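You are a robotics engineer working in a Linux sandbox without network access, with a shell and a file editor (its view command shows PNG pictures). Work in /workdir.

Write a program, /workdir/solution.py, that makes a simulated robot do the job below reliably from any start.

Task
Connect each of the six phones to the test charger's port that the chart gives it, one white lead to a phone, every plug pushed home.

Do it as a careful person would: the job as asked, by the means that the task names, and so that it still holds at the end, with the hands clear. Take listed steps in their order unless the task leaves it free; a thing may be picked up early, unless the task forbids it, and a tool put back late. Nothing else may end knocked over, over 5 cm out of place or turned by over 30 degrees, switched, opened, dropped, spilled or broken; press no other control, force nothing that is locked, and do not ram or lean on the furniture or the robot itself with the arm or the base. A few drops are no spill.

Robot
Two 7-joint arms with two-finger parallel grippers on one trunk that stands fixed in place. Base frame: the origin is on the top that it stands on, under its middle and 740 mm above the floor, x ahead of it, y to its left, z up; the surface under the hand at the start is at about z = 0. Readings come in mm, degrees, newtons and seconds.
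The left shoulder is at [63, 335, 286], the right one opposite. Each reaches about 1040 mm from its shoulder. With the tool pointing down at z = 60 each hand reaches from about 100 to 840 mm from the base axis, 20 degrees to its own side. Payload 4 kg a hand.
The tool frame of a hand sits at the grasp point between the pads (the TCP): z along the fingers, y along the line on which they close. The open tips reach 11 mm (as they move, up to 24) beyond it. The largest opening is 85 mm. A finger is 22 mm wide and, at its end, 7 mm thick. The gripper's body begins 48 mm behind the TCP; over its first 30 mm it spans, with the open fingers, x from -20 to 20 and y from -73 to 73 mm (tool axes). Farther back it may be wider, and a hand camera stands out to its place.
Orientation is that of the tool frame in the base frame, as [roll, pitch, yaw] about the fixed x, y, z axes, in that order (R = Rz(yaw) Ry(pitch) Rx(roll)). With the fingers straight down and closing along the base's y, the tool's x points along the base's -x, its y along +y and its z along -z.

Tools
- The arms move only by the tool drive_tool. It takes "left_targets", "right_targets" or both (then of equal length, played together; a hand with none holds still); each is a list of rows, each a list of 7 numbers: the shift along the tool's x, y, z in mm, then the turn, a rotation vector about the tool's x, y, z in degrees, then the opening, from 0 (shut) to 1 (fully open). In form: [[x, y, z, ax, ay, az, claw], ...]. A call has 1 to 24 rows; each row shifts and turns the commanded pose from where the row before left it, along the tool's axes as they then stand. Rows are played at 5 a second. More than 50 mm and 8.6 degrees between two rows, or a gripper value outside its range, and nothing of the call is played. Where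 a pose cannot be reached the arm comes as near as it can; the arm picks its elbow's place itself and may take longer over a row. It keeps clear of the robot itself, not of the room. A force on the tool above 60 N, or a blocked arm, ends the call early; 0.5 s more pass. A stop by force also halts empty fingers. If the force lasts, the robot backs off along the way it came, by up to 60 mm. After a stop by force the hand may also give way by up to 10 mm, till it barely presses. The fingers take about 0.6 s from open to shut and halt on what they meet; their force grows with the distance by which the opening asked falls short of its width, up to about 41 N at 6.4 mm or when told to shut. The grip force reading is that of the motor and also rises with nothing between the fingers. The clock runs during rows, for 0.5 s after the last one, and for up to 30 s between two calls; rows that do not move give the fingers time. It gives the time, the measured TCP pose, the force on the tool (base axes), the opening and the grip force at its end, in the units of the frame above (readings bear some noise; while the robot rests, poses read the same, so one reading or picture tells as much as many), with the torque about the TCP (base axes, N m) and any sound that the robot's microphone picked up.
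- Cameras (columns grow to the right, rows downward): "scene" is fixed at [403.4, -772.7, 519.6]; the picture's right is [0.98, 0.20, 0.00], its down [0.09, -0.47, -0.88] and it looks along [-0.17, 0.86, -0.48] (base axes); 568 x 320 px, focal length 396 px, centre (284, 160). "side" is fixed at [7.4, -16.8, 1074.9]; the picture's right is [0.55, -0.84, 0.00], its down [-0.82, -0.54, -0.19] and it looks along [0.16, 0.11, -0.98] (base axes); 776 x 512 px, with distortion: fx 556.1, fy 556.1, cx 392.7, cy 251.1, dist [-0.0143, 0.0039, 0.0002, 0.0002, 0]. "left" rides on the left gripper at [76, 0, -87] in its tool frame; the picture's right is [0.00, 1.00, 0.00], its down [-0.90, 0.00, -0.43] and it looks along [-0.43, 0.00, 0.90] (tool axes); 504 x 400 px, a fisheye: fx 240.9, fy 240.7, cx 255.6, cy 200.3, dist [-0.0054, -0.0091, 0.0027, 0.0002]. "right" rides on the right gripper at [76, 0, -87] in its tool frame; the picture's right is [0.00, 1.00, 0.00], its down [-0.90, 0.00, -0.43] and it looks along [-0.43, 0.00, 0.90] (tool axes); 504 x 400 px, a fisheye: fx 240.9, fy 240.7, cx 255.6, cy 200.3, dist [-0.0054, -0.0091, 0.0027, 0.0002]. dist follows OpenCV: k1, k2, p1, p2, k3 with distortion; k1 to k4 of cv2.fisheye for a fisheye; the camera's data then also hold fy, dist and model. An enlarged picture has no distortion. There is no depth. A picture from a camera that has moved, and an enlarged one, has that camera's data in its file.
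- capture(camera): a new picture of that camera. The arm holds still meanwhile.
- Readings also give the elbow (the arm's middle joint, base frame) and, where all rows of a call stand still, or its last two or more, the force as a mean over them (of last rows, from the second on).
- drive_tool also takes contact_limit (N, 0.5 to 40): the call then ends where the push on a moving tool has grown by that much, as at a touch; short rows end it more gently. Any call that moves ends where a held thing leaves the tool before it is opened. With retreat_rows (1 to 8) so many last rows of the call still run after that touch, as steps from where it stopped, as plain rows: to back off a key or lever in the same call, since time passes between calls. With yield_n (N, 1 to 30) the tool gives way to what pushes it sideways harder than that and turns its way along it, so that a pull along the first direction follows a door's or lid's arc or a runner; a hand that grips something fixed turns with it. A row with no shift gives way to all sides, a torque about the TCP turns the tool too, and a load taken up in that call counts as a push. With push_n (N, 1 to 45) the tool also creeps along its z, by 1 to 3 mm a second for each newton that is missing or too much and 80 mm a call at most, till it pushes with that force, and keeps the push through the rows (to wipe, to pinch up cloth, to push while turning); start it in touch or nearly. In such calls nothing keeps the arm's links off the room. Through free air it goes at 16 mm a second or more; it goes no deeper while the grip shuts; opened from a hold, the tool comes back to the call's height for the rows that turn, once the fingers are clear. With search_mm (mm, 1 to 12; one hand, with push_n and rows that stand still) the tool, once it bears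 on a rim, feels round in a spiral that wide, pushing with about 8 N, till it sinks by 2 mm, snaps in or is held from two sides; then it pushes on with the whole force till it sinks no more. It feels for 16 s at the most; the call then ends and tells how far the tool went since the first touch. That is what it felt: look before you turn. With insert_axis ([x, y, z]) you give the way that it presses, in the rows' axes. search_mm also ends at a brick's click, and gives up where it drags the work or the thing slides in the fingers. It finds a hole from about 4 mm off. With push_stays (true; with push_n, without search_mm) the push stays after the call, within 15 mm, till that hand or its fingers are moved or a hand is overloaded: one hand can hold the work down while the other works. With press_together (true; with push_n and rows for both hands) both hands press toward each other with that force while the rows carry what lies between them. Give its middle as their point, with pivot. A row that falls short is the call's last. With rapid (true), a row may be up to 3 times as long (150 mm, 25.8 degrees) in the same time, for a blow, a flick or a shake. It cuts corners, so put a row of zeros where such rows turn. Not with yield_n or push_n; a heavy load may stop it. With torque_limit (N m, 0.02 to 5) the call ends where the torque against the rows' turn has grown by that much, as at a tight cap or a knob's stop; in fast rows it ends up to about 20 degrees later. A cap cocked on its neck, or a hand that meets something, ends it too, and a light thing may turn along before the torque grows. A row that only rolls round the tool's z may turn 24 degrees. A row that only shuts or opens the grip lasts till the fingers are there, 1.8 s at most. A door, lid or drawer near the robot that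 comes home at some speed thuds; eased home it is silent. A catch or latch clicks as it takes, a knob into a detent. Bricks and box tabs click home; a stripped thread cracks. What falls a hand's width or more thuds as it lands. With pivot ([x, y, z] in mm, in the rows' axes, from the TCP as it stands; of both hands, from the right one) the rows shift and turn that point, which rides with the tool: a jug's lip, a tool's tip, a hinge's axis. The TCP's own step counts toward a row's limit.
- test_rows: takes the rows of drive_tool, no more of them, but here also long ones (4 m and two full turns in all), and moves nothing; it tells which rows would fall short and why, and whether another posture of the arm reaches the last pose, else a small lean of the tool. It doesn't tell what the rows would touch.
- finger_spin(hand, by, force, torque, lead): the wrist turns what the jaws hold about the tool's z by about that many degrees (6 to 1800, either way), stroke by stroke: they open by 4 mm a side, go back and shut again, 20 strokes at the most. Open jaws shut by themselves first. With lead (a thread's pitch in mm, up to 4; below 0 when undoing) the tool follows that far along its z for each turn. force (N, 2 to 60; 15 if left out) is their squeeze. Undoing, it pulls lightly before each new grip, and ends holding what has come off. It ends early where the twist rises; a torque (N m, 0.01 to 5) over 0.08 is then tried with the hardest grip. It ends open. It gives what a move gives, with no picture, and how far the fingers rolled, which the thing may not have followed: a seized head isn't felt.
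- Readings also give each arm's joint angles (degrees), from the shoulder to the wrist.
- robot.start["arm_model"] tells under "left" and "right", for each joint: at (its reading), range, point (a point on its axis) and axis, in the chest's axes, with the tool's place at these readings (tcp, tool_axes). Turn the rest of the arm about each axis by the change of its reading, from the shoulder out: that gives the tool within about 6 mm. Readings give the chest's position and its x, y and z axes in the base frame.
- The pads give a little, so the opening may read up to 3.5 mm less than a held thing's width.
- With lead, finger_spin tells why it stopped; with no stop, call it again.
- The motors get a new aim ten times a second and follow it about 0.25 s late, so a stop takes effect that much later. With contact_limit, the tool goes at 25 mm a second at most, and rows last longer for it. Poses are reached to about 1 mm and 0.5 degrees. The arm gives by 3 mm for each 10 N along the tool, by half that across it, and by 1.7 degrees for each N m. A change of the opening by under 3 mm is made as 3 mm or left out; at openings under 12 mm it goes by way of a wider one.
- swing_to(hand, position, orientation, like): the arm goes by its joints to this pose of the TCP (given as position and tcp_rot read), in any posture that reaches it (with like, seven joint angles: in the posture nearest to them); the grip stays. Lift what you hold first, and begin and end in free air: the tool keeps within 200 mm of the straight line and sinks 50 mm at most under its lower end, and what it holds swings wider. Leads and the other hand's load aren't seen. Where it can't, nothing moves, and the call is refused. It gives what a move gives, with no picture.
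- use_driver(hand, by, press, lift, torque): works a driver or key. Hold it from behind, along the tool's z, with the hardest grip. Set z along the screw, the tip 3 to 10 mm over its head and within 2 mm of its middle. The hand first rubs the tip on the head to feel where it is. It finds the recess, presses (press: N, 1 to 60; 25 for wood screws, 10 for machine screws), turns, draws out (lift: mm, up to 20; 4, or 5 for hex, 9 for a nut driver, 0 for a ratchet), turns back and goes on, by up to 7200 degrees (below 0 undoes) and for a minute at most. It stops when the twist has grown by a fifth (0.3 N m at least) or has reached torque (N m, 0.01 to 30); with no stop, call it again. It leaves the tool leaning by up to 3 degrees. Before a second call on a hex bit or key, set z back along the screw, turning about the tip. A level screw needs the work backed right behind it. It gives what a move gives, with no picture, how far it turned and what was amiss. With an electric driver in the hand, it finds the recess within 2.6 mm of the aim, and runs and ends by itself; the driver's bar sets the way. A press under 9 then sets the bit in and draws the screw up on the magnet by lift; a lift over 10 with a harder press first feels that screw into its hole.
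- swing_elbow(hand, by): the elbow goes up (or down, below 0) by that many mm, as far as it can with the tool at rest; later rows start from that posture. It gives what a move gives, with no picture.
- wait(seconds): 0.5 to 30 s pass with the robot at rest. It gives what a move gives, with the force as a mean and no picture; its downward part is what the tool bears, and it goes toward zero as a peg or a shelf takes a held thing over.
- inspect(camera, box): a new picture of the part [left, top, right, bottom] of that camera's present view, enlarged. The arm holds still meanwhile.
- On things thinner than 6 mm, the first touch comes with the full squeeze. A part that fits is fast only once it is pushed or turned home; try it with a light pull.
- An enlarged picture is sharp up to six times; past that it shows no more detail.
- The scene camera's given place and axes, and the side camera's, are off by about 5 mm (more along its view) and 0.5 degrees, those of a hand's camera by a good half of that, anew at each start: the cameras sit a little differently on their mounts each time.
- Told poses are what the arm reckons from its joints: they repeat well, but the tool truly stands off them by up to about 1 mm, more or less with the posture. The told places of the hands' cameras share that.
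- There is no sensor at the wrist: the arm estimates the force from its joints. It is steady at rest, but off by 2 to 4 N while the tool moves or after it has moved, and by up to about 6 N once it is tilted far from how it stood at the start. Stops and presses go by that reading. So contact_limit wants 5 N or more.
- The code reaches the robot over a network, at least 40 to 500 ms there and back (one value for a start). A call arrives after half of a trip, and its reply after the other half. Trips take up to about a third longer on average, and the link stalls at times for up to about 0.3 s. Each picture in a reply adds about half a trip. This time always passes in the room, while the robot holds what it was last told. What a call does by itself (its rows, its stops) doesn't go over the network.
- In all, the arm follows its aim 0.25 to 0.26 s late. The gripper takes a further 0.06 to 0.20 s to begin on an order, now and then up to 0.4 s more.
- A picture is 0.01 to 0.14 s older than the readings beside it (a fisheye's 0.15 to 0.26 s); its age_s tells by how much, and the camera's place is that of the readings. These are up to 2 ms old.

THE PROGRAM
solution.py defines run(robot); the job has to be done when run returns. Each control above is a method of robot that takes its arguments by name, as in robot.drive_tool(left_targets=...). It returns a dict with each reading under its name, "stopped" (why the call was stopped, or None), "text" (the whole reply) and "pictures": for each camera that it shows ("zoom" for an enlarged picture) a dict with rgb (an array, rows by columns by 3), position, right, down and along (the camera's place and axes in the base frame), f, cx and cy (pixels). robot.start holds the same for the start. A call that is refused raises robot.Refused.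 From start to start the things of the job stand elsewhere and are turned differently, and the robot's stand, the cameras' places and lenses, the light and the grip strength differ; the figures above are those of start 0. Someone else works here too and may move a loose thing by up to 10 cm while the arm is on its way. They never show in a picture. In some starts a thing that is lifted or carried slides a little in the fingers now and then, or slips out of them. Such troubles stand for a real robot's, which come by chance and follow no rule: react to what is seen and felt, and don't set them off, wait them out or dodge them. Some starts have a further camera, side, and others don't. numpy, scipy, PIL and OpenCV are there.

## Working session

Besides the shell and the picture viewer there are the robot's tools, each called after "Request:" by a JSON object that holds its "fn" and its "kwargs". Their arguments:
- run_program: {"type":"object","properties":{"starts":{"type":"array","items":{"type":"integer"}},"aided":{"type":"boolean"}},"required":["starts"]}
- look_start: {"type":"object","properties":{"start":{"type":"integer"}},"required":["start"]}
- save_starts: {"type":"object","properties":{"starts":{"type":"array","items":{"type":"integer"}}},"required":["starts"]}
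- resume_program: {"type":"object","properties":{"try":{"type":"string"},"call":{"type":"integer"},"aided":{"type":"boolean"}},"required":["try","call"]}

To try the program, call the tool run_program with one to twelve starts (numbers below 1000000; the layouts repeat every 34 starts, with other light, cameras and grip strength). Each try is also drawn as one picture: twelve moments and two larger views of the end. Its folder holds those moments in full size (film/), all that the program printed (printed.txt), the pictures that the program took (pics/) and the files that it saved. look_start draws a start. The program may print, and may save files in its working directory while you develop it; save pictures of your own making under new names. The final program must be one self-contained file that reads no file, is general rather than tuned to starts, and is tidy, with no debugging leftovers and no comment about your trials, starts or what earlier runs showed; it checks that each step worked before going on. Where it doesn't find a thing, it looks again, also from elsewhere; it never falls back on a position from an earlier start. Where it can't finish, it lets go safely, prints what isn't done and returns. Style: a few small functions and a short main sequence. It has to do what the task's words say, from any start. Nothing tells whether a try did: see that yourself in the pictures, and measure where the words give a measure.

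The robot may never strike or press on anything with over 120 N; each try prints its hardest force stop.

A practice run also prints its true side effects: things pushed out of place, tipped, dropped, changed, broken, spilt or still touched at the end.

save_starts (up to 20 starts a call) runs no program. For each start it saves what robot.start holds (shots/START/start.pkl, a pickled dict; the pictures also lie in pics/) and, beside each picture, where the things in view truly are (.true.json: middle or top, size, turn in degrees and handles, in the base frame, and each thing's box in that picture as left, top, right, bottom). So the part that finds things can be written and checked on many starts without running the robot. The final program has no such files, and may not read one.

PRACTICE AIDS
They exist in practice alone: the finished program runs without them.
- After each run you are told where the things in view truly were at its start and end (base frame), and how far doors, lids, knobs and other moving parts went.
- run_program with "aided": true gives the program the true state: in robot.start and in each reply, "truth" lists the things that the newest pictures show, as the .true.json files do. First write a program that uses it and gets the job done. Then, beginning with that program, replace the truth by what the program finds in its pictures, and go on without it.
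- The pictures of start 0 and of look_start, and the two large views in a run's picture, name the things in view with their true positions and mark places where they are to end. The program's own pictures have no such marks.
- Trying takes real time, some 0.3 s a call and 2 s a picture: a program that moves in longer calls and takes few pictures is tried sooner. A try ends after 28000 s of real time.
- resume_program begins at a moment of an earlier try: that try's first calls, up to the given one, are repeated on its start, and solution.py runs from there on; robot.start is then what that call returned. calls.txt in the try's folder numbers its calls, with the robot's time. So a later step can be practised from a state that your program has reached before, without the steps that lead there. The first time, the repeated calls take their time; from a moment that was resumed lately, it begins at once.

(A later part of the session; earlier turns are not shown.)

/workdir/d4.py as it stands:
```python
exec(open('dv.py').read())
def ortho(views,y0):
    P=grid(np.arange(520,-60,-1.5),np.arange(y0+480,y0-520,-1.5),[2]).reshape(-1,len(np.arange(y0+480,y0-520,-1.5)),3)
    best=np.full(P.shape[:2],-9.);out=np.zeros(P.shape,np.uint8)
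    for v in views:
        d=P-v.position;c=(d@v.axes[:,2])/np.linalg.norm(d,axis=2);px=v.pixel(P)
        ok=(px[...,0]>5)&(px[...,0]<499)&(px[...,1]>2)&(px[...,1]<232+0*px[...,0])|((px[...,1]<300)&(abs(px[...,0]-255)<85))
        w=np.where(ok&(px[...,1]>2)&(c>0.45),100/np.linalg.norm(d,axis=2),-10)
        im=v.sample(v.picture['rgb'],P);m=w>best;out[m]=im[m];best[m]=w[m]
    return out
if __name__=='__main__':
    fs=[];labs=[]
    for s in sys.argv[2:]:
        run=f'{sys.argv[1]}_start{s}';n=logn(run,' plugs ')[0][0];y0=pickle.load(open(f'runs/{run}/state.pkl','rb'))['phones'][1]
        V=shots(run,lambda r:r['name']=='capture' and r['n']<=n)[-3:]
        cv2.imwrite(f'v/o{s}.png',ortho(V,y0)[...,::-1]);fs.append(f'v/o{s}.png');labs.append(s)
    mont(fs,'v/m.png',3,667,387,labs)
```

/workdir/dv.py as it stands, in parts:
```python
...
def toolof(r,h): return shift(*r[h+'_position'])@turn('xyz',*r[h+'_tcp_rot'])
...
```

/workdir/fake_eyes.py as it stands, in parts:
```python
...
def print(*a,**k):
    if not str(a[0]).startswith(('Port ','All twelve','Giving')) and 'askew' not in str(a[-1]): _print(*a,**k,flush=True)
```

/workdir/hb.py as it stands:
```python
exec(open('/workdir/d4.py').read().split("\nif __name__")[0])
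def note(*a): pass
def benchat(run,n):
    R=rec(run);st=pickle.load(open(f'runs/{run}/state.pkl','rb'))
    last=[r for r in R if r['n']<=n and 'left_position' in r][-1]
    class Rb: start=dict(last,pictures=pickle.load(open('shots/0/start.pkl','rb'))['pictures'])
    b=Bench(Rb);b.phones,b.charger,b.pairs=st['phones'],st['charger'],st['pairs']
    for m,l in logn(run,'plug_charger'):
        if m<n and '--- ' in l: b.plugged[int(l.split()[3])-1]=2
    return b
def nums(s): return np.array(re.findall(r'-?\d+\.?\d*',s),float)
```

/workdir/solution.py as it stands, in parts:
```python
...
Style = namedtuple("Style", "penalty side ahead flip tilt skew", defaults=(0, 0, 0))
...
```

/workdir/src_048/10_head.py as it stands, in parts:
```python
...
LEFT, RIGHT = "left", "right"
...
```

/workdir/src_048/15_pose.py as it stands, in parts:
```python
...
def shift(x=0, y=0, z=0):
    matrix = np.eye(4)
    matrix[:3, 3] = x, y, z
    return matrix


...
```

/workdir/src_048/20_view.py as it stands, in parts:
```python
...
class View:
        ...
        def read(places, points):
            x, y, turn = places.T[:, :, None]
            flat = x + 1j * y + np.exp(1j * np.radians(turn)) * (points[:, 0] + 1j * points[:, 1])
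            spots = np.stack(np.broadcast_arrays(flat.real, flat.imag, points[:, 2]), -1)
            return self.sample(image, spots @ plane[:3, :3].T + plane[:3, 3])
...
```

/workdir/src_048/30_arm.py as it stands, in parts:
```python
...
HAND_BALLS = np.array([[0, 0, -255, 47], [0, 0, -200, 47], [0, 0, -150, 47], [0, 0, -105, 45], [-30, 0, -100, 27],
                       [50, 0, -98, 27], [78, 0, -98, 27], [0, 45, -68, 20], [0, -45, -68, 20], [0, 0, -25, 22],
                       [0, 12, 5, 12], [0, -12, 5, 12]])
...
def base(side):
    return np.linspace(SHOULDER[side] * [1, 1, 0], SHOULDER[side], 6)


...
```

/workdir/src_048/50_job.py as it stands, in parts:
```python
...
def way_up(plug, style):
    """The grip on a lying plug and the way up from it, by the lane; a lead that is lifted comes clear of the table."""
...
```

View /workdir/v/m.png

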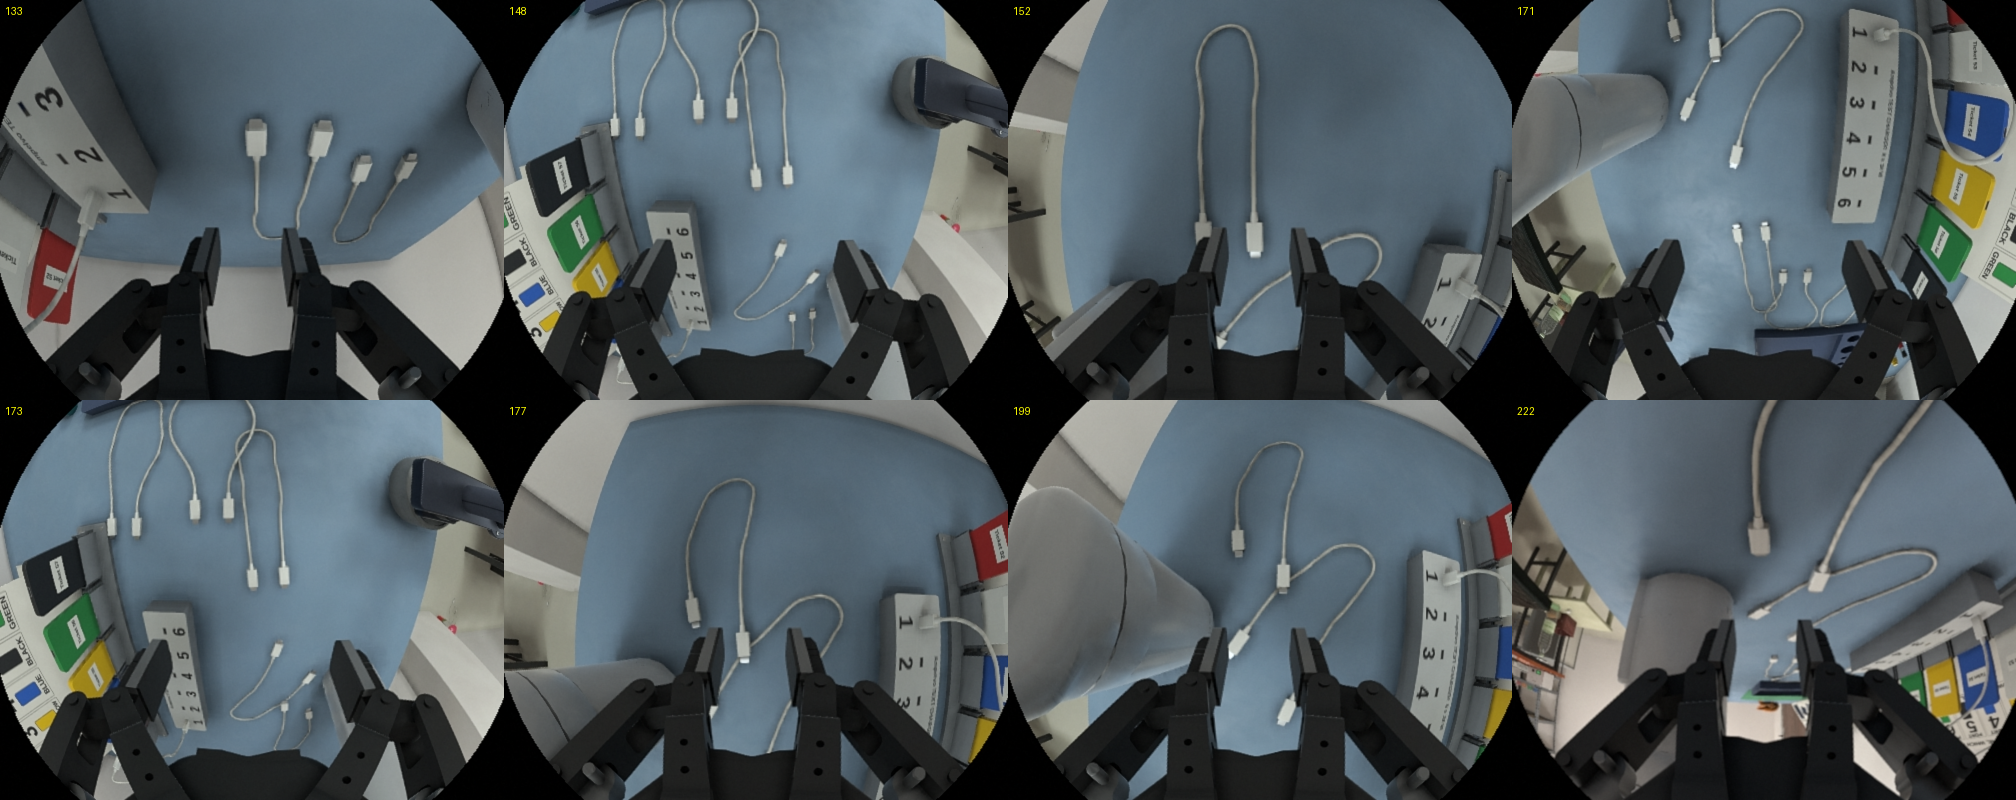

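```bash
cd /workdir && cat > q6.py <<'E'
exec(open('hb.py').read())
import glob
B=base(LEFT)
def handgap(T,B):
    m=T[:3,3]+HAND_BALLS[:,:3]@T[:3,:3].T
    return (cdist(m,B).min(1)-48-HAND_BALLS[:,3])
st=Style(960,RIGHT,0,0,20,0)
g=way_up(np.array([158.2,439.7,-82.]),st)[0]
for f in np.linspace(0,1,6): print(f,handgap(shift(50*f,-150*f,8)@g,B).round())
# all recorded poses: least gap of a hand to the other base
rows=[]
for d in sorted(glob.glob('runs/0[34]*_start*')):
    try: R=rec(d[5:])
    except Exception: continue
    best=(999,)
    for r in R:
        if 'left_position' not in r: continue
        for h,o in((RIGHT,LEFT),(LEFT,RIGHT)):
            gp=handgap(toolof(r,h),base(o))
            if gp.min()<best[0]: best=(round(gp.min()),gp.argmin(),d[5:],r['n'],h,np.round(r[h+'_position']),(r['stopped'] or '')[:70])
    rows.append(best)
for x in sorted(rows,key=lambda x:x[0])[:16]: print(*x)
E
python3 q6.py; grep -h "blocked" runs/0[34]*/log.txt | grep -v TROUBLE | sed 's/.*blocked//' | sort | uniq -c; grep -H "blocked" runs/0[34]*/log.txt | grep -v TROUBLE | cut -c1-170
```

```text
0.0 [ 18.  19.  24.  34.  41.  81.  99. 104.  29.  70.  98.  80.]
0.2 [ 26.  23.  23.  29.  43.  67.  81. 100.  15.  59.  86.  66.]
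0.4 [ 41.  34.  30.  32.  53.  59.  68. 101.  12.  55.  82.  59.]
0.6000000000000001 [ 62.  52.  44.  43.  69.  58.  61. 108.  21.  59.  84.  60.]
0.8 [ 86.  73.  64.  59.  90.  64.  61. 121.  39.  71.  92.  69.]
1.0 [111.  98.  86.  80. 114.  77.  69. 137.  62.  88. 107.  85.]
-6 6 039_start181 718 right [140. 378. 157.] 
10 6 037_start147 635 right [158. 303. 163.] 
13 7 030_start71 545 right [145. 243. 111.] 
13 1 047_start204 227 right [209. 283.  32.] 
14 7 039_start173 548 right [146. 244. 120.] 
14 7 047_start207 592 right [145. 245. 120.] 
16 8 030_start79 171 right [164. 320. 162.] 
16 8 047_start215 180 right [163. 319. 162.] 
19 8 032_start132 218 right [188. 347.  40.] 
20 7 030_start93 531 right [180. 292.  40.] 
20 7 038_start161 549 right [180. 292.  38.] 
20 8 038_start166 226 right [190. 348.  39.] 
21 0 030_start81 222 right [295. 364. 119.] 
21 8 030_start90 127 right [188. 338.  40.] 
21 0 037_start149 280 right [298. 365. 115.] 
22 4 047_start206 613 right [ 14. 223. 138.] 
      3  (forearm on something outside); the commanded pose is now the measured one
runs/047_start215/log.txt:285   860   ! drive_tool stopped in row 2 (right hand): the arm was blocked (forearm on something outside); the commanded pose is now the measur
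runs/047_start215/log.txt:287   863   ! drive_tool stopped in row 2 (right hand): the arm was blocked (forearm on something outside); the commanded pose is now the measur
runs/047_start215/log.txt:287   863 GIVING UP stopped in row 2 (right hand): the arm was blocked (forearm on something outside); the commanded pose is now the measured on
```

```bash
cd /workdir && cmp solution.py final_048.py && echo same
```

```text
same
```

Request:
{"fn": "run_program", "kwargs": {"starts": [213,214,216,218,219,220,221,222,251,257,240,244]}}

```text
start 213: the program ran to its end; ended at 1947 s after 688 calls; force stops 0; side effects: none; picture: runs/049_start213/film.png
truly, at the start (base frame, mm): white charging lead middle [272.0, 160.0, 2.0]; charging lead plug middle [213.0, 81.0, 4.0], turned -25.0 degrees; charging lead plug middle [251.0, 63.0, 4.0], turned -25.0 degrees; white charging lead middle [257.0, 337.0, 2.0]; charging lead plug middle [267.0, 228.0, 4.0], turned 16.0 degrees; charging lead plug middle [307.0, 240.0, 4.0], turned 16.0 degrees; white charging lead middle [363.0, 278.0, 2.0]; charging lead plug middle [354.0, 168.0, 4.0], turned 7.0 degrees; charging lead plug middle [396.0, 173.0, 4.0], turned 7.0 degrees; white charging lead middle [132.0, -237.0, 4.0]; charging lead plug middle [80.0, -136.0, 4.0], turned 16.0 degrees; charging lead plug middle [124.0, -130.0, 4.0], turned 18.0 degrees; white charging lead middle [150.0, -183.0, 3.0]; charging lead plug middle [169.0, -75.0, 4.0], turned -23.0 degrees; charging lead plug middle [209.0, -89.0, 4.0], turned -17.0 degrees; white charging lead middle [399.0, -331.0, 2.0]
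truly, at the end (base frame, mm): white charging lead middle [434.0, -48.0, 111.0]; charging lead plug middle [467.0, 35.0, 159.0], turned 93.0 degrees; charging lead plug middle [372.0, -29.0, 51.0], turned -80.0 degrees; white charging lead middle [384.0, 165.0, 116.0]; charging lead plug middle [353.0, 53.0, 51.0], turned -76.0 degrees; charging lead plug middle [466.0, 195.0, 159.0], turned 90.0 degrees; white charging lead middle [424.0, 55.0, 118.0]; charging lead plug middle [467.0, 115.0, 159.0], turned 93.0 degrees; charging lead plug middle [344.0, 94.0, 51.0], turned -79.0 degrees; white charging lead middle [432.0, -57.0, 121.0]; charging lead plug middle [467.0, -124.0, 159.0], turned -93.0 degrees; charging lead plug middle [390.0, -111.0, 51.0], turned 103.0 degrees; white charging lead middle [401.0, -168.0, 112.0]; charging lead plug middle [382.0, -70.0, 51.0], turned 103.0 degrees; charging lead plug middle [467.0, -205.0, 159.0], turned -89.0 degrees; white charging lead middle [423.0, 39.0, 132.0]
All twelve plugs snapped home.

start 214: the program ran to its end; ended at 1963 s after 784 calls; force stops 0; side effects: none; picture: runs/049_start214/film.png
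truly, at the start (base frame, mm): white charging lead middle [204.0, 332.0, 2.0]; charging lead plug middle [185.0, 224.0, 4.0], turned 1.0 degrees; charging lead plug middle [227.0, 224.0, 4.0], turned 1.0 degrees; white charging lead middle [322.0, 395.0, 2.0]; charging lead plug middle [272.0, 296.0, 4.0], turned -15.0 degrees; charging lead plug middle [313.0, 285.0, 4.0], turned -15.0 degrees; white charging lead middle [408.0, 401.0, 2.0]; charging lead plug middle [376.0, 296.0, 4.0], turned -6.0 degrees; charging lead plug middle [418.0, 292.0, 4.0], turned -6.0 degrees; white charging lead middle [95.0, -113.0, 2.0]; charging lead plug middle [92.0, -2.0, 4.0], turned -9.0 degrees; charging lead plug middle [133.0, -9.0, 4.0], turned -9.0 degrees; white charging lead middle [282.0, -85.0, 2.0]; charging lead plug middle [219.0, 3.0, 4.0], turned 29.0 degrees; charging lead plug middle [256.0, 24.0, 4.0], turned 29.0 degrees; white charging lead middle [354.0, -246.0, 3.0]
truly, at the end (base frame, mm): white charging lead middle [428.0, 136.0, 149.0]; charging lead plug middle [384.0, 96.0, 51.0], turned -90.0 degrees; charging lead plug middle [467.0, 55.0, 159.0], turned 87.0 degrees; white charging lead middle [451.0, 193.0, 161.0]; charging lead plug middle [467.0, 295.0, 159.0], turned 93.0 degrees; charging lead plug middle [386.0, 138.0, 51.0], turned -91.0 degrees; white charging lead middle [442.0, 139.0, 139.0]; charging lead plug middle [467.0, 215.0, 159.0], turned 93.0 degrees; charging lead plug middle [388.0, 180.0, 51.0], turned -95.0 degrees; white charging lead middle [386.0, -90.0, 126.0]; charging lead plug middle [383.0, 18.0, 55.0], turned 35.0 degrees; charging lead plug middle [467.0, -105.0, 159.0], turned -89.0 degrees; white charging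 lead middle [425.0, -85.0, 131.0]; charging lead plug middle [377.0, -30.0, 51.0], turned 87.0 degrees; charging lead plug middle [467.0, -25.0, 159.0], turned -87.0 degrees; white charging lead middle [388.0, 132.0, 115.0]
Port 6: the plug did not go home
Port 5: the plug sits askew in the fingers
Port 5: the second plug was not found within reach
Port 5: the second plug was not found within reach
Port 5: the second plug was not found within reach
Port 5: the second plug was not found within reach
Port 5: the second plug was not found within reach
Port 5: the second plug was not found within reach
Port 5: the second plug was not found within reach
Port 5: the second plug was not found within reach
Port 5: the second plug was not found within reach
Port 5: the second plug was not found within reach
Port 5: the second plug was not found within reach
Port 5: the second plug was not found within reach
Port 5: the second plug was not found within reach
Port 5: the second plug was not found within reach
Port 5: the second plug was not found within reach
Port 5: the second plug was not found within reach
Port 5: the second plug was not found within reach
Port 5: the second plug was not found within reach
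Port 5: the second plug was not found within reach
Port 5: the second plug was not found within reach
Port 5: the second plug was not found within reach
Port 5: the second plug was not found within reach
Port 5: the second plug was not found within reach
Port 5: the second plug was not found within reach
Port 5: the second plug was not found within reach
Port 5: the second plug was not found within reach
Port 5: the second plug was not found within reach
Port 5: the second plug was not found within reach
Port 5: the second plug was not found within reach
Port 5: the second plug was not found within reach
Port 5: the second plug was not found within reach
Port 5: the second plug was not found within reach
Port 5: the second plug was not found within reach
Giving up: too many steps failed
Not connected: ports [5]

start 216: the program ran to its end; ended at 1469 s after 670 calls; force stops 0; side effects: none; picture: runs/049_start216/film.png
truly, at the start (base frame, mm): white charging lead middle [295.0, 197.0, 2.0]; charging lead plug middle [230.0, 109.0, 4.0], turned -25.0 degrees; charging lead plug middle [268.0, 90.0, 4.0], turned -25.0 degrees; white charging lead middle [297.0, 329.0, 3.0]; charging lead plug middle [265.0, 223.0, 4.0], turned -4.0 degrees; charging lead plug middle [310.0, 221.0, 4.0], turned -7.0 degrees; white charging lead middle [434.0, 319.0, 2.0]; charging lead plug middle [386.0, 220.0, 4.0], turned -15.0 degrees; charging lead plug middle [426.0, 209.0, 4.0], turned -15.0 degrees; white charging lead middle [263.0, -186.0, 3.0]; charging lead plug middle [220.0, -85.0, 4.0], turned 12.0 degrees; charging lead plug middle [261.0, -76.0, 4.0], turned 12.0 degrees; white charging lead middle [253.0, -329.0, 2.0]; charging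 lead plug middle [285.0, -224.0, 4.0], turned -28.0 degrees; charging lead plug middle [322.0, -243.0, 4.0], turned -28.0 degrees; white charging lead middle [354.0, -339.0, 2.0]
truly, at the end (base frame, mm): white charging lead middle [435.0, -45.0, 143.0]; charging lead plug middle [469.0, 35.0, 159.0], turned 93.0 degrees; charging lead plug middle [373.0, -10.0, 51.0], turned -78.0 degrees; white charging lead middle [423.0, 95.0, 166.0]; charging lead plug middle [467.0, 195.0, 159.0], turned 93.0 degrees; charging lead plug middle [354.0, 71.0, 51.0], turned -80.0 degrees; white charging lead middle [423.0, 66.0, 114.0]; charging lead plug middle [467.0, 115.0, 159.0], turned 93.0 degrees; charging lead plug middle [345.0, 112.0, 51.0], turned -80.0 degrees; white charging lead middle [402.0, -158.0, 111.0]; charging lead plug middle [467.0, -205.0, 159.0], turned 89.0 degrees; charging lead plug middle [383.0, -51.0, 51.0], turned -77.0 degrees; white charging lead middle [433.0, -161.0, 113.0]; charging lead plug middle [392.0, -92.0, 51.0], turned 101.0 degrees; charging lead plug middle [467.0, -125.0, 159.0], turned -87.0 degrees; white charging lead middle [425.0, 42.0, 129.0]
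Port 3: the plug sits askew in the fingers
All twelve plugs snapped home.

start 218: the program ran to its end; ended at 1591 s after 659 calls; force stops 0; side effects: none; picture: runs/049_start218/film.png
truly, at the start (base frame, mm): white charging lead middle [207.0, 226.0, 4.0]; charging lead plug middle [135.0, 144.0, 4.0], turned -28.0 degrees; charging lead plug middle [172.0, 124.0, 4.0], turned -28.0 degrees; white charging lead middle [220.0, 322.0, 2.0]; charging lead plug middle [180.0, 219.0, 4.0], turned -10.0 degrees; charging lead plug middle [222.0, 212.0, 4.0], turned -10.0 degrees; white charging lead middle [322.0, 361.0, 2.0]; charging lead plug middle [354.0, 256.0, 4.0], turned 27.0 degrees; charging lead plug middle [391.0, 275.0, 4.0], turned 27.0 degrees; white charging lead middle [231.0, -184.0, 3.0]; charging lead plug middle [175.0, -91.0, 4.0], turned 13.0 degrees; charging lead plug middle [214.0, -74.0, 4.0], turned 19.0 degrees; white charging lead middle [255.0, -195.0, 4.0]; charging lead plug middle [261.0, -85.0, 4.0], turned -13.0 degrees; charging lead plug middle [301.0, -95.0, 4.0], turned -15.0 degrees; white charging lead middle [327.0, -243.0, 2.0]
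truly, at the end (base frame, mm): white charging lead middle [417.0, 126.0, 116.0]; charging lead plug middle [378.0, 46.0, 51.0], turned -83.0 degrees; charging lead plug middle [467.0, 85.0, 159.0], turned 87.0 degrees; white charging lead middle [392.0, 231.0, 118.0]; charging lead plug middle [370.0, 129.0, 51.0], turned -82.0 degrees; charging lead plug middle [467.0, 245.0, 159.0], turned 89.0 degrees; white charging lead middle [424.0, 226.0, 128.0]; charging lead plug middle [366.0, 171.0, 51.0], turned -83.0 degrees; charging lead plug middle [469.0, 165.0, 159.0], turned 87.0 degrees; white charging lead middle [406.0, -104.0, 109.0]; charging lead plug middle [382.0, 3.0, 51.0], turned 97.0 degrees; charging lead plug middle [467.0, -155.0, 159.0], turned -89.0 degrees; white charging lead middle [434.0, 6.0, 144.0]; charging lead plug middle [467.0, -75.0, 159.0], turned -93.0 degrees; charging lead plug middle [386.0, -39.0, 51.0], turned 98.0 degrees; white charging lead middle [426.0, 99.0, 138.0]
Port 2: the plug did not go home
Port 5: the hanging plug was not seen
All twelve plugs snapped home.

start 219: the program ran to its end; ended at 1673 s after 691 calls; force stops 0; side effects: none; picture: runs/049_start219/film.png
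truly, at the start (base frame, mm): white charging lead middle [161.0, 222.0, 2.0]; charging lead plug middle [140.0, 114.0, 4.0], turned 0.0 degrees; charging lead plug middle [182.0, 114.0, 4.0], turned 0.0 degrees; white charging lead middle [243.0, 330.0, 2.0]; charging lead plug middle [228.0, 221.0, 4.0], turned 4.0 degrees; charging lead plug middle [270.0, 224.0, 4.0], turned 4.0 degrees; white charging lead middle [343.0, 338.0, 2.0]; charging lead plug middle [306.0, 235.0, 4.0], turned -9.0 degrees; charging lead plug middle [348.0, 229.0, 4.0], turned -9.0 degrees; white charging lead middle [144.0, -270.0, 3.0]; charging lead plug middle [116.0, -160.0, 4.0], turned 8.0 degrees; charging lead plug middle [159.0, -163.0, 4.0], turned 7.0 degrees; white charging lead middle [190.0, -286.0, 3.0]; charging lead plug middle [193.0, -180.0, 4.0], turned -11.0 degrees; charging lead plug middle [235.0, -181.0, 4.0], turned -13.0 degrees; white charging lead middle [376.0, -286.0, 2.0]
truly, at the end (base frame, mm): white charging lead middle [351.0, 64.0, 115.0]; charging lead plug middle [337.0, -14.0, 51.0], turned -82.0 degrees; charging lead plug middle [417.0, 35.0, 159.0], turned 87.0 degrees; white charging lead middle [344.0, 176.0, 117.0]; charging lead plug middle [327.0, 70.0, 51.0], turned -80.0 degrees; charging lead plug middle [417.0, 195.0, 159.0], turned 89.0 degrees; white charging lead middle [374.0, 173.0, 123.0]; charging lead plug middle [321.0, 112.0, 51.0], turned -82.0 degrees; charging lead plug middle [417.0, 115.0, 159.0], turned 87.0 degrees; white charging lead middle [396.0, -115.0, 108.0]; charging lead plug middle [342.0, -55.0, 51.0], turned -83.0 degrees; charging lead plug middle [417.0, -205.0, 159.0], turned 89.0 degrees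; white charging lead middle [385.0, -47.0, 127.0]; charging lead plug middle [417.0, -125.0, 159.0], turned -92.0 degrees; charging lead plug middle [348.0, -97.0, 51.0], turned 98.0 degrees; white charging lead middle [381.0, 50.0, 146.0]
Port 4: stopped in row 6 (right hand): the held thing left the tool; the commanded pose is now the measured one
Port 4: the plug did not go home
Port 3: stopped in row 5 (right hand): the held thing left the tool; the commanded pose is now the measured one
All twelve plugs snapped home.

start 220: the program ran to its end; ended at 1474 s after 623 calls; force stops 0; side effects: none; picture: runs/049_start220/film.png
truly, at the start (base frame, mm): white charging lead middle [175.0, 221.0, 2.0]; charging lead plug middle [99.0, 143.0, 4.0], turned -33.0 degrees; charging lead plug middle [134.0, 120.0, 4.0], turned -33.0 degrees; white charging lead middle [292.0, 381.0, 2.0]; charging lead plug middle [269.0, 274.0, 4.0], turned -1.0 degrees; charging lead plug middle [311.0, 273.0, 4.0], turned -1.0 degrees; white charging lead middle [437.0, 367.0, 2.0]; charging lead plug middle [387.0, 275.0, 4.0], turned -29.0 degrees; charging lead plug middle [424.0, 255.0, 4.0], turned -28.0 degrees; white charging lead middle [147.0, -234.0, 2.0]; charging lead plug middle [120.0, -127.0, 4.0], turned 3.0 degrees; charging lead plug middle [162.0, -125.0, 4.0], turned 3.0 degrees; white charging lead middle [329.0, -169.0, 5.0]; charging lead plug middle [251.0, -94.0, 4.0], turned 36.0 degrees; charging lead plug middle [285.0, -70.0, 4.0], turned 36.0 degrees; white charging lead middle [329.0, -242.0, 2.0]
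truly, at the end (base frame, mm): white charging lead middle [405.0, 108.0, 99.0]; charging lead plug middle [389.0, 40.0, 51.0], turned -83.0 degrees; charging lead plug middle [467.0, 85.0, 159.0], turned 91.0 degrees; white charging lead middle [448.0, 149.0, 156.0]; charging lead plug middle [467.0, 245.0, 159.0], turned 93.0 degrees; charging lead plug middle [380.0, 124.0, 51.0], turned -85.0 degrees; white charging lead middle [431.0, 119.0, 124.0]; charging lead plug middle [467.0, 165.0, 159.0], turned 93.0 degrees; charging lead plug middle [375.0, 166.0, 51.0], turned -85.0 degrees; white charging lead middle [447.0, -64.0, 109.0]; charging lead plug middle [467.0, -155.0, 159.0], turned -91.0 degrees; charging lead plug middle [394.0, -1.0, 51.0], turned 96.0 degrees; white charging lead middle [437.0, -19.0, 103.0]; charging lead plug middle [398.0, -43.0, 51.0], turned -84.0 degrees; charging lead plug middle [467.0, -75.0, 159.0], turned 87.0 degrees; white charging lead middle [434.0, 67.0, 105.0]
All twelve plugs snapped home.

start 221: the program ran to its end; ended at 1833 s after 771 calls; force stops 0; side effects: none; picture: runs/049_start221/film.png
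truly, at the start (base frame, mm): white charging lead middle [214.0, 266.0, 2.0]; charging lead plug middle [196.0, 159.0, 4.0], turned 4.0 degrees; charging lead plug middle [237.0, 156.0, 4.0], turned 0.0 degrees; white charging lead middle [206.0, 370.0, 3.0]; charging lead plug middle [224.0, 262.0, 4.0], turned 22.0 degrees; charging lead plug middle [265.0, 276.0, 4.0], turned 21.0 degrees; white charging lead middle [354.0, 312.0, 2.0]; charging lead plug middle [296.0, 219.0, 4.0], turned -21.0 degrees; charging lead plug middle [335.0, 204.0, 4.0], turned -21.0 degrees; white charging lead middle [96.0, -192.0, 3.0]; charging lead plug middle [139.0, -88.0, 4.0], turned -34.0 degrees; charging lead plug middle [175.0, -118.0, 4.0], turned -30.0 degrees; white charging lead middle [173.0, -113.0, 2.0]; charging lead plug middle [197.0, -8.0, 4.0], turned -26.0 degrees; charging lead plug middle [237.0, -21.0, 4.0], turned -23.0 degrees; white charging lead middle [353.0, -278.0, 2.0]
truly, at the end (base frame, mm): white charging lead middle [381.0, 10.0, 149.0]; charging lead plug middle [417.0, 85.0, 159.0], turned 93.0 degrees; charging lead plug middle [311.0, 6.0, 51.0], turned -90.0 degrees; white charging lead middle [340.0, 205.0, 115.0]; charging lead plug middle [312.0, 91.0, 51.0], turned -88.0 degrees; charging lead plug middle [417.0, 245.0, 159.0], turned 90.0 degrees; white charging lead middle [362.0, 206.0, 118.0]; charging lead plug middle [312.0, 133.0, 51.0], turned -90.0 degrees; charging lead plug middle [417.0, 165.0, 159.0], turned 87.0 degrees; white charging lead middle [371.0, -134.0, 126.0]; charging lead plug middle [311.0, -78.0, 51.0], turned 90.0 degrees; charging lead plug middle [420.0, -75.0, 159.0], turned -87.0 degrees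; white charging lead middle [346.0, -92.0, 125.0]; charging lead plug middle [417.0, -155.0, 159.0], turned -91.0 degrees; charging lead plug middle [269.0, -139.0, 19.0], turned 96.0 degrees; white charging lead middle [374.0, 85.0, 127.0]
Port 4: the plug did not go home
Port 5: stopped in row 4 (left hand): the held thing left the tool; the commanded pose is now the measured one
Port 5: the second plug was not found within reach
Port 5: the second plug was not found within reach
Port 5: the second plug was not found within reach
Port 5: the second plug was not found within reach
Port 5: the second plug was not found within reach
Port 5: the second plug was not found within reach
Port 5: the second plug was not found within reach
Port 5: the second plug was not found within reach
Port 5: the second plug was not found within reach
Port 5: the second plug was not found within reach
Port 5: the second plug was not found within reach
Port 5: the second plug was not found within reach
Port 5: the second plug was not found within reach
Port 5: the second plug was not found within reach
Port 5: the second plug was not found within reach
Port 5: the second plug was not found within reach
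Port 5: the second plug was not found within reach
Port 5: the second plug was not found within reach
Port 5: the second plug was not found within reach
Port 5: the second plug was not found within reach
Port 5: the second plug was not found within reach
Port 5: the second plug was not found within reach
Port 5: the second plug was not found within reach
Port 5: the second plug was not found within reach
Port 5: the second plug was not found within reach
Port 5: the second plug was not found within reach
Port 5: the second plug was not found within reach
Port 5: the second plug was not found within reach
Port 5: the second plug was not found within reach
Port 5: the second plug was not found within reach
Port 5: the second plug was not found within reach
Port 5: the second plug was not found within reach
Port 5: the second plug was not found within reach
Port 5: the second plug was not found within reach
Giving up: too many steps failed
Not connected: ports [5]

start 222: the program ran to its end; ended at 1403 s after 596 calls; force stops 0; side effects: none; picture: runs/049_start222/film.png
truly, at the start (base frame, mm): white charging lead middle [-4.0, 191.0, 2.0]; charging lead plug middle [40.0, 90.0, 4.0], turned 35.0 degrees; charging lead plug middle [74.0, 114.0, 4.0], turned 35.0 degrees; white charging lead middle [214.0, 262.0, 2.0]; charging lead plug middle [198.0, 154.0, 4.0], turned 3.0 degrees; charging lead plug middle [239.0, 155.0, 4.0], turned 3.0 degrees; white charging lead middle [329.0, 341.0, 2.0]; charging lead plug middle [299.0, 236.0, 4.0], turned -5.0 degrees; charging lead plug middle [341.0, 232.0, 4.0], turned -5.0 degrees; white charging lead middle [119.0, -156.0, 2.0]; charging lead plug middle [149.0, -50.0, 4.0], turned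 -27.0 degrees; charging lead plug middle [186.0, -68.0, 4.0], turned -27.0 degrees; white charging lead middle [240.0, -269.0, 2.0]; charging lead plug middle [223.0, -160.0, 4.0], turned -2.0 degrees; charging lead plug middle [265.0, -162.0, 4.0], turned -2.0 degrees; white charging lead middle [343.0, -285.0, 2.0]
truly, at the end (base frame, mm): white charging lead middle [347.0, 105.0, 124.0]; charging lead plug middle [310.0, 32.0, 51.0], turned -94.0 degrees; charging lead plug middle [419.0, 85.0, 159.0], turned 87.0 degrees; white charging lead middle [381.0, 145.0, 165.0]; charging lead plug middle [417.0, 245.0, 159.0], turned 93.0 degrees; charging lead plug middle [316.0, 116.0, 51.0], turned -94.0 degrees; white charging lead middle [375.0, 219.0, 120.0]; charging lead plug middle [318.0, 158.0, 51.0], turned -92.0 degrees; charging lead plug middle [417.0, 165.0, 159.0], turned 87.0 degrees; white charging lead middle [380.0, -56.0, 126.0]; charging lead plug middle [417.0, -155.0, 159.0], turned -93.0 degrees; charging lead plug middle [308.0, -10.0, 51.0], turned 87.0 degrees; white charging lead middle [363.0, -118.0, 122.0]; charging lead plug middle [305.0, -52.0, 51.0], turned 87.0 degrees; charging lead plug middle [420.0, -75.0, 159.0], turned -87.0 degrees; white charging lead middle [376.0, 89.0, 122.0]
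All twelve plugs snapped home.

start 251: the program ran to its end; ended at 1509 s after 650 calls; force stops 0; side effects: none; picture: runs/049_start251/film.png
truly, at the start (base frame, mm): white charging lead middle [222.0, 432.0, 2.0]; charging lead plug middle [188.0, 327.0, 4.0], turned -7.0 degrees; charging lead plug middle [229.0, 322.0, 4.0], turned -7.0 degrees; white charging lead middle [360.0, 512.0, 3.0]; charging lead plug middle [287.0, 429.0, 4.0], turned -30.0 degrees; charging lead plug middle [323.0, 409.0, 4.0], turned -29.0 degrees; white charging lead middle [419.0, 540.0, 3.0]; charging lead plug middle [381.0, 438.0, 4.0], turned -11.0 degrees; charging lead plug middle [414.0, 430.0, 4.0], turned -12.0 degrees; white charging lead middle [140.0, -121.0, 2.0]; charging lead plug middle [188.0, -22.0, 4.0], turned -37.0 degrees; charging lead plug middle [222.0, -47.0, 4.0], turned -37.0 degrees; white charging lead middle [265.0, -7.0, 3.0]; charging lead plug middle [201.0, 83.0, 4.0], turned 24.0 degrees; charging lead plug middle [240.0, 100.0, 4.0], turned 24.0 degrees; white charging lead middle [308.0, -107.0, 2.0]
truly, at the end (base frame, mm): white charging lead middle [388.0, 238.0, 116.0]; charging lead plug middle [389.0, 158.0, 51.0], turned -81.0 degrees; charging lead plug middle [464.0, 235.0, 159.0], turned 89.0 degrees; white charging lead middle [378.0, 340.0, 159.0]; charging lead plug middle [467.0, 395.0, 159.0], turned 91.0 degrees; charging lead plug middle [380.0, 242.0, 51.0], turned -84.0 degrees; white charging lead middle [399.0, 257.0, 130.0]; charging lead plug middle [467.0, 315.0, 159.0], turned 93.0 degrees; charging lead plug middle [375.0, 283.0, 51.0], turned -85.0 degrees; white charging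 lead middle [441.0, 84.0, 117.0]; charging lead plug middle [467.0, -5.0, 159.0], turned -92.0 degrees; charging lead plug middle [393.0, 116.0, 51.0], turned 97.0 degrees; white charging lead middle [437.0, 131.0, 118.0]; charging lead plug middle [398.0, 75.0, 51.0], turned -83.0 degrees; charging lead plug middle [466.0, 75.0, 159.0], turned 88.0 degrees; white charging lead middle [434.0, 127.0, 111.0]
Port 1: the plug did not go home
Port 3: the plug did not go home
All twelve plugs snapped home.

start 257: the program ran to its end; ended at 1648 s after 619 calls; force stops 0; side effects: none; picture: runs/049_start257/film.png
truly, at the start (base frame, mm): white charging lead middle [241.0, 167.0, 3.0]; charging lead plug middle [276.0, 61.0, 4.0], turned 30.0 degrees; charging lead plug middle [312.0, 84.0, 4.0], turned 27.0 degrees; white charging lead middle [262.0, 208.0, 4.0]; charging lead plug middle [180.0, 138.0, 4.0], turned -37.0 degrees; charging lead plug middle [211.0, 109.0, 4.0], turned -38.0 degrees; white charging lead middle [302.0, 272.0, 3.0]; charging lead plug middle [308.0, 161.0, 4.0], turned 12.0 degrees; charging lead plug middle [344.0, 173.0, 4.0], turned 14.0 degrees; white charging lead middle [227.0, -264.0, 3.0]; charging lead plug middle [171.0, -165.0, 4.0], turned 23.0 degrees; charging lead plug middle [211.0, -160.0, 4.0], turned 26.0 degrees; white charging lead middle [230.0, -191.0, 14.0]; charging lead plug middle [213.0, -86.0, 7.0], turned -145.0 degrees; charging lead plug middle [255.0, -87.0, 7.0], turned 124.0 degrees; white charging lead middle [436.0, -316.0, 2.0]
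truly, at the end (base frame, mm): white charging lead middle [447.0, -47.0, 150.0]; charging lead plug middle [467.0, 35.0, 159.0], turned 93.0 degrees; charging lead plug middle [390.0, -29.0, 51.0], turned -90.0 degrees; white charging lead middle [402.0, 164.0, 113.0]; charging lead plug middle [389.0, 55.0, 51.0], turned -86.0 degrees; charging lead plug middle [467.0, 195.0, 159.0], turned 90.0 degrees; white charging lead middle [427.0, 165.0, 122.0]; charging lead plug middle [388.0, 97.0, 51.0], turned -86.0 degrees; charging lead plug middle [467.0, 115.0, 159.0], turned 87.0 degrees; white charging lead middle [436.0, -175.0, 123.0]; charging lead plug middle [392.0, -113.0, 51.0], turned 91.0 degrees; charging lead plug middle [467.0, -125.0, 159.0], turned -87.0 degrees; white charging lead middle [435.0, 46.0, 151.0]; charging lead plug middle [390.0, 13.0, 51.0], turned -88.0 degrees; charging lead plug middle [467.0, -45.0, 159.0], turned -91.0 degrees; white charging lead middle [417.0, -132.0, 109.0]
Port 5: it no longer lies there
All twelve plugs snapped home.

start 240: the program ran to its end; ended at 2717 s after 881 calls; force stops 0; side effects: none; picture: runs/049_start240/film.png
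truly, at the start (base frame, mm): white charging lead middle [63.0, 153.0, 2.0]; charging lead plug middle [89.0, 46.0, 4.0], turned 24.0 degrees; charging lead plug middle [127.0, 64.0, 4.0], turned 24.0 degrees; white charging lead middle [266.0, 250.0, 2.0]; charging lead plug middle [223.0, 147.0, 4.0], turned -12.0 degrees; charging lead plug middle [264.0, 143.0, 4.0], turned -10.0 degrees; white charging lead middle [332.0, 276.0, 2.0]; charging lead plug middle [309.0, 171.0, 4.0], turned 1.0 degrees; charging lead plug middle [350.0, 166.0, 4.0], turned 5.0 degrees; white charging lead middle [167.0, -179.0, 3.0]; charging lead plug middle [92.0, -98.0, 4.0], turned 32.0 degrees; charging lead plug middle [128.0, -75.0, 4.0], turned 31.0 degrees; white charging lead middle [213.0, -222.0, 3.0]; charging lead plug middle [188.0, -115.0, 4.0], turned 3.0 degrees; charging lead plug middle [230.0, -113.0, 4.0], turned 3.0 degrees; white charging lead middle [418.0, -300.0, 2.0]
truly, at the end (base frame, mm): white charging lead middle [390.0, -50.0, 139.0]; charging lead plug middle [467.0, -45.0, 159.0], turned 93.0 degrees; charging lead plug middle [355.0, -4.0, 51.0], turned -88.0 degrees; white charging lead middle [426.0, 87.0, 164.0]; charging lead plug middle [467.0, 195.0, 159.0], turned 93.0 degrees; charging lead plug middle [354.0, 38.0, 51.0], turned -90.0 degrees; white charging lead middle [407.0, 153.0, 119.0]; charging lead plug middle [354.0, 80.0, 51.0], turned -87.0 degrees; charging lead plug middle [467.0, 115.0, 159.0], turned 87.0 degrees; white charging lead middle [430.0, -118.0, 114.0]; charging lead plug middle [355.0, -88.0, 51.0], turned -89.0 degrees; charging lead plug middle [467.0, -205.0, 159.0], turned 89.0 degrees; white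 charging lead middle [424.0, -180.0, 121.0]; charging lead plug middle [355.0, -130.0, 51.0], turned 90.0 degrees; charging lead plug middle [469.0, -125.0, 159.0], turned -87.0 degrees; white charging lead middle [390.0, 47.0, 123.0]
Port 3: it no longer lies there
Port 5: it no longer lies there
Port 5: it no longer lies there
Port 5: it no longer lies there
Port 5: it no longer lies there
All twelve plugs snapped home.

start 244: the program ran to its end; ended at 1569 s after 603 calls; force stops 0; side effects: none; picture: runs/049_start244/film.png
truly, at the start (base frame, mm): white charging lead middle [105.0, 197.0, 2.0]; charging lead plug middle [135.0, 91.0, 4.0], turned 27.0 degrees; charging lead plug middle [172.0, 110.0, 4.0], turned 27.0 degrees; white charging lead middle [250.0, 272.0, 2.0]; charging lead plug middle [209.0, 170.0, 4.0], turned -11.0 degrees; charging lead plug middle [251.0, 162.0, 4.0], turned -11.0 degrees; white charging lead middle [340.0, 347.0, 2.0]; charging lead plug middle [365.0, 240.0, 4.0], turned 25.0 degrees; charging lead plug middle [403.0, 257.0, 4.0], turned 25.0 degrees; white charging lead middle [208.0, -231.0, 2.0]; charging lead plug middle [156.0, -134.0, 4.0], turned 17.0 degrees; charging lead plug middle [196.0, -121.0, 4.0], turned 17.0 degrees; white charging lead middle [296.0, -250.0, 2.0]; charging lead plug middle [285.0, -140.0, 4.0], turned -5.0 degrees; charging lead plug middle [327.0, -144.0, 4.0], turned -5.0 degrees; white charging lead middle [387.0, -248.0, 2.0]
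truly, at the end (base frame, mm): white charging lead middle [389.0, 107.0, 117.0]; charging lead plug middle [369.0, 26.0, 51.0], turned -81.0 degrees; charging lead plug middle [467.0, 85.0, 159.0], turned 88.0 degrees; white charging lead middle [427.0, 143.0, 166.0]; charging lead plug middle [467.0, 245.0, 159.0], turned 93.0 degrees; charging lead plug middle [359.0, 110.0, 51.0], turned -84.0 degrees; white charging lead middle [425.0, 106.0, 119.0]; charging lead plug middle [467.0, 165.0, 159.0], turned 93.0 degrees; charging lead plug middle [353.0, 152.0, 51.0], turned -85.0 degrees; white charging lead middle [404.0, -117.0, 109.0]; charging lead plug middle [375.0, -15.0, 51.0], turned 98.0 degrees; charging lead plug middle [467.0, -155.0, 159.0], turned -89.0 degrees; white charging lead middle [431.0, -2.0, 131.0]; charging lead plug middle [467.0, -75.0, 159.0], turned -93.0 degrees; charging lead plug middle [380.0, -57.0, 51.0], turned 98.0 degrees; white charging lead middle [424.0, 89.0, 126.0]
All twelve plugs snapped home.
```

```bash
cd /workdir; cat > q5.py <<'E'
import json,glob,re,numpy as np
from PIL import Image, ImageDraw
M=Image.new('RGB',(504*4,400*2));k=0
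for d in('runs/049_start214','runs/049_start221'):
    files=sorted(f for f in glob.glob(d+'/pics/*.png') if '/000_' not in f)
    for f in files[-3:]+sorted(glob.glob(d+'/film/*.png'))[-1:]:
        im=Image.open(f).convert('RGB')
        if im.size[0]>504: im=im.crop((100,0,604,400))
        M.paste(im,(k%4*504,k//4*400));k+=1
M.save('v/m.png')
E
python3 q5.py; cat src/20_view.py | sed -n '/^class View/,/^def camera_error/p' | head -60; sed -n '/^def plug_edges/,$p;/^def locate_plug/,$p' src/20_view.py | head -5; grep -n "^def \|^[A-Z_]* = " src/20_view.py
```

```text
class View:
    """A hand camera's picture, sampled at points of the base frame."""

    def __init__(self, picture, camera):
        self.picture, self.position, self.axes = picture, camera[:3, 3], camera[:3, :3]
        self.colour = np.log(picture["rgb"].astype(np.float32) + 8)
        self.soft, self.grey = cv2.GaussianBlur(self.colour, (0, 0), 1), self.colour.mean(2)
        self.white = self.colour[..., 0] - self.colour[..., 2] + 0.3 * self.grey  # as against the blue table

    def pixel(self, points):
        picture = self.picture
        x, y, z = np.moveaxis((points - self.position) @ self.axes, -1, 0)
        if picture.get("model") == "fisheye":
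            radius = np.hypot(x, y) + 1e-9
            angle = np.arctan2(radius, z)
            scale = angle * np.polyval([*picture["dist"][::-1], 1], angle ** 2) / radius
        else:
            scale = 1 / np.maximum(z, 1e-3)
        return np.stack([picture["cx"] + picture["f"] * x * scale,
                         picture["cy"] + picture.get("fy", picture["f"]) * y * scale], -1)

    def sample(self, image, points):
        """The image's values at a two-dimensional array of points."""
        return cv2.remap(image, self.pixel(points).astype(np.float32), None, cv2.INTER_LINEAR,
                         borderMode=cv2.BORDER_REPLICATE)

    def reader(self, image, plane=np.eye(4)):
        """A function that reads the image at a thing's points, for many places (x, y, turn) of it on a plane."""
        def read(places, points):
            x, y, turn = places.T[:, :, None]
            flat = x + 1j * y + np.exp(1j * np.radians(turn)) * (points[:, 0] + 1j * points[:, 1])
            spots = np.stack(np.broadcast_arrays(flat.real, flat.imag, points[:, 2]), -1)
            return self.sample(image, spots @ plane[:3, :3].T + plane[:3, 3])
        return read


def in_parts(score, guesses):
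    return np.concatenate([score(part) for part in np.array_split(guesses, len(guesses) // 4000 + 1)])


def best_fit(score, guess, spans, counts):
    """The parameters near a guess that score highest, by ever finer grids, and their score."""
    guess, spans, counts = (np.array(value, float) for value in (guess, spans, counts))
    for _ in range(4):
        guesses = guess + grid(*(np.linspace(-span, span, 2 * int(count) + 1) for span, count in zip(spans, counts)))
        scores = in_parts(score, guesses)
        guess, spans, counts = guesses[scores.argmax()], spans / np.maximum(counts, 1), np.minimum(counts, 3)
    return guess, scores.max()


def contrast(first, second, enough=0.5):
    return np.minimum(np.linalg.norm(first - second, axis=-1), enough).mean(1)


def find_phones(view):
    """The place of the row of phones, how well it fits, and the phones' colours from left to right."""
    read = view.reader(view.colour)

    def score(places):
        face = lambda across, height: read(places, grid([-4.5], PHONES + across, [height + 1.5]))
def plug_edges(eyes):
    """For eyes in a plug's frame: points on its edges, the way out across each, and how many of their faces show."""
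    across = unit(np.cross(eyes, [0, 0, 1]))[:, None] * [[1], [-1]]
    lines = [np.sign(across) * [2.2, 4.7, 0] + 1.8 * across + [0, 0, z] for z in range(-11, 12, 3)]
    lines += [radius * across + [0, 0, z] for z, radius in ((-16, 2.6), (-18.5, 2.3), (-22, 1.75))]
41:def in_parts(score, guesses):
45:def best_fit(score, guess, spans, counts):
55:def contrast(first, second, enough=0.5):
59:def find_phones(view):
74:def find_chart(view, phones):
92:def find_charger(view, guess):
112:def pair_up(chart, phones):
118:def camera_error(view, tool):
139:def pattern(first, last, half_width, enough):
146:PLUG = pattern(-31, 27, lambda x: np.select([x > end for end in (19, 12, -12, -19)], [-1, 4.33, 6.5, 2.7], 1.75), 0.77)
147:CORD = pattern(-15, 15, lambda x: 1.75, 0.6)
150:def fit_lying(view, thing, *search):
161:def find_lying(view, thing, *ranges):
175:def find_socket(view, socket, span):
190:def plug_edges(eyes):
208:def plug_fit(view, places, axes, step):
218:def locate_plug(views, frame, spans, twist=0, count=8000, held=True):
238:def run_up(view, plug, ahead):
247:def find_held(view, tool, guess):
```

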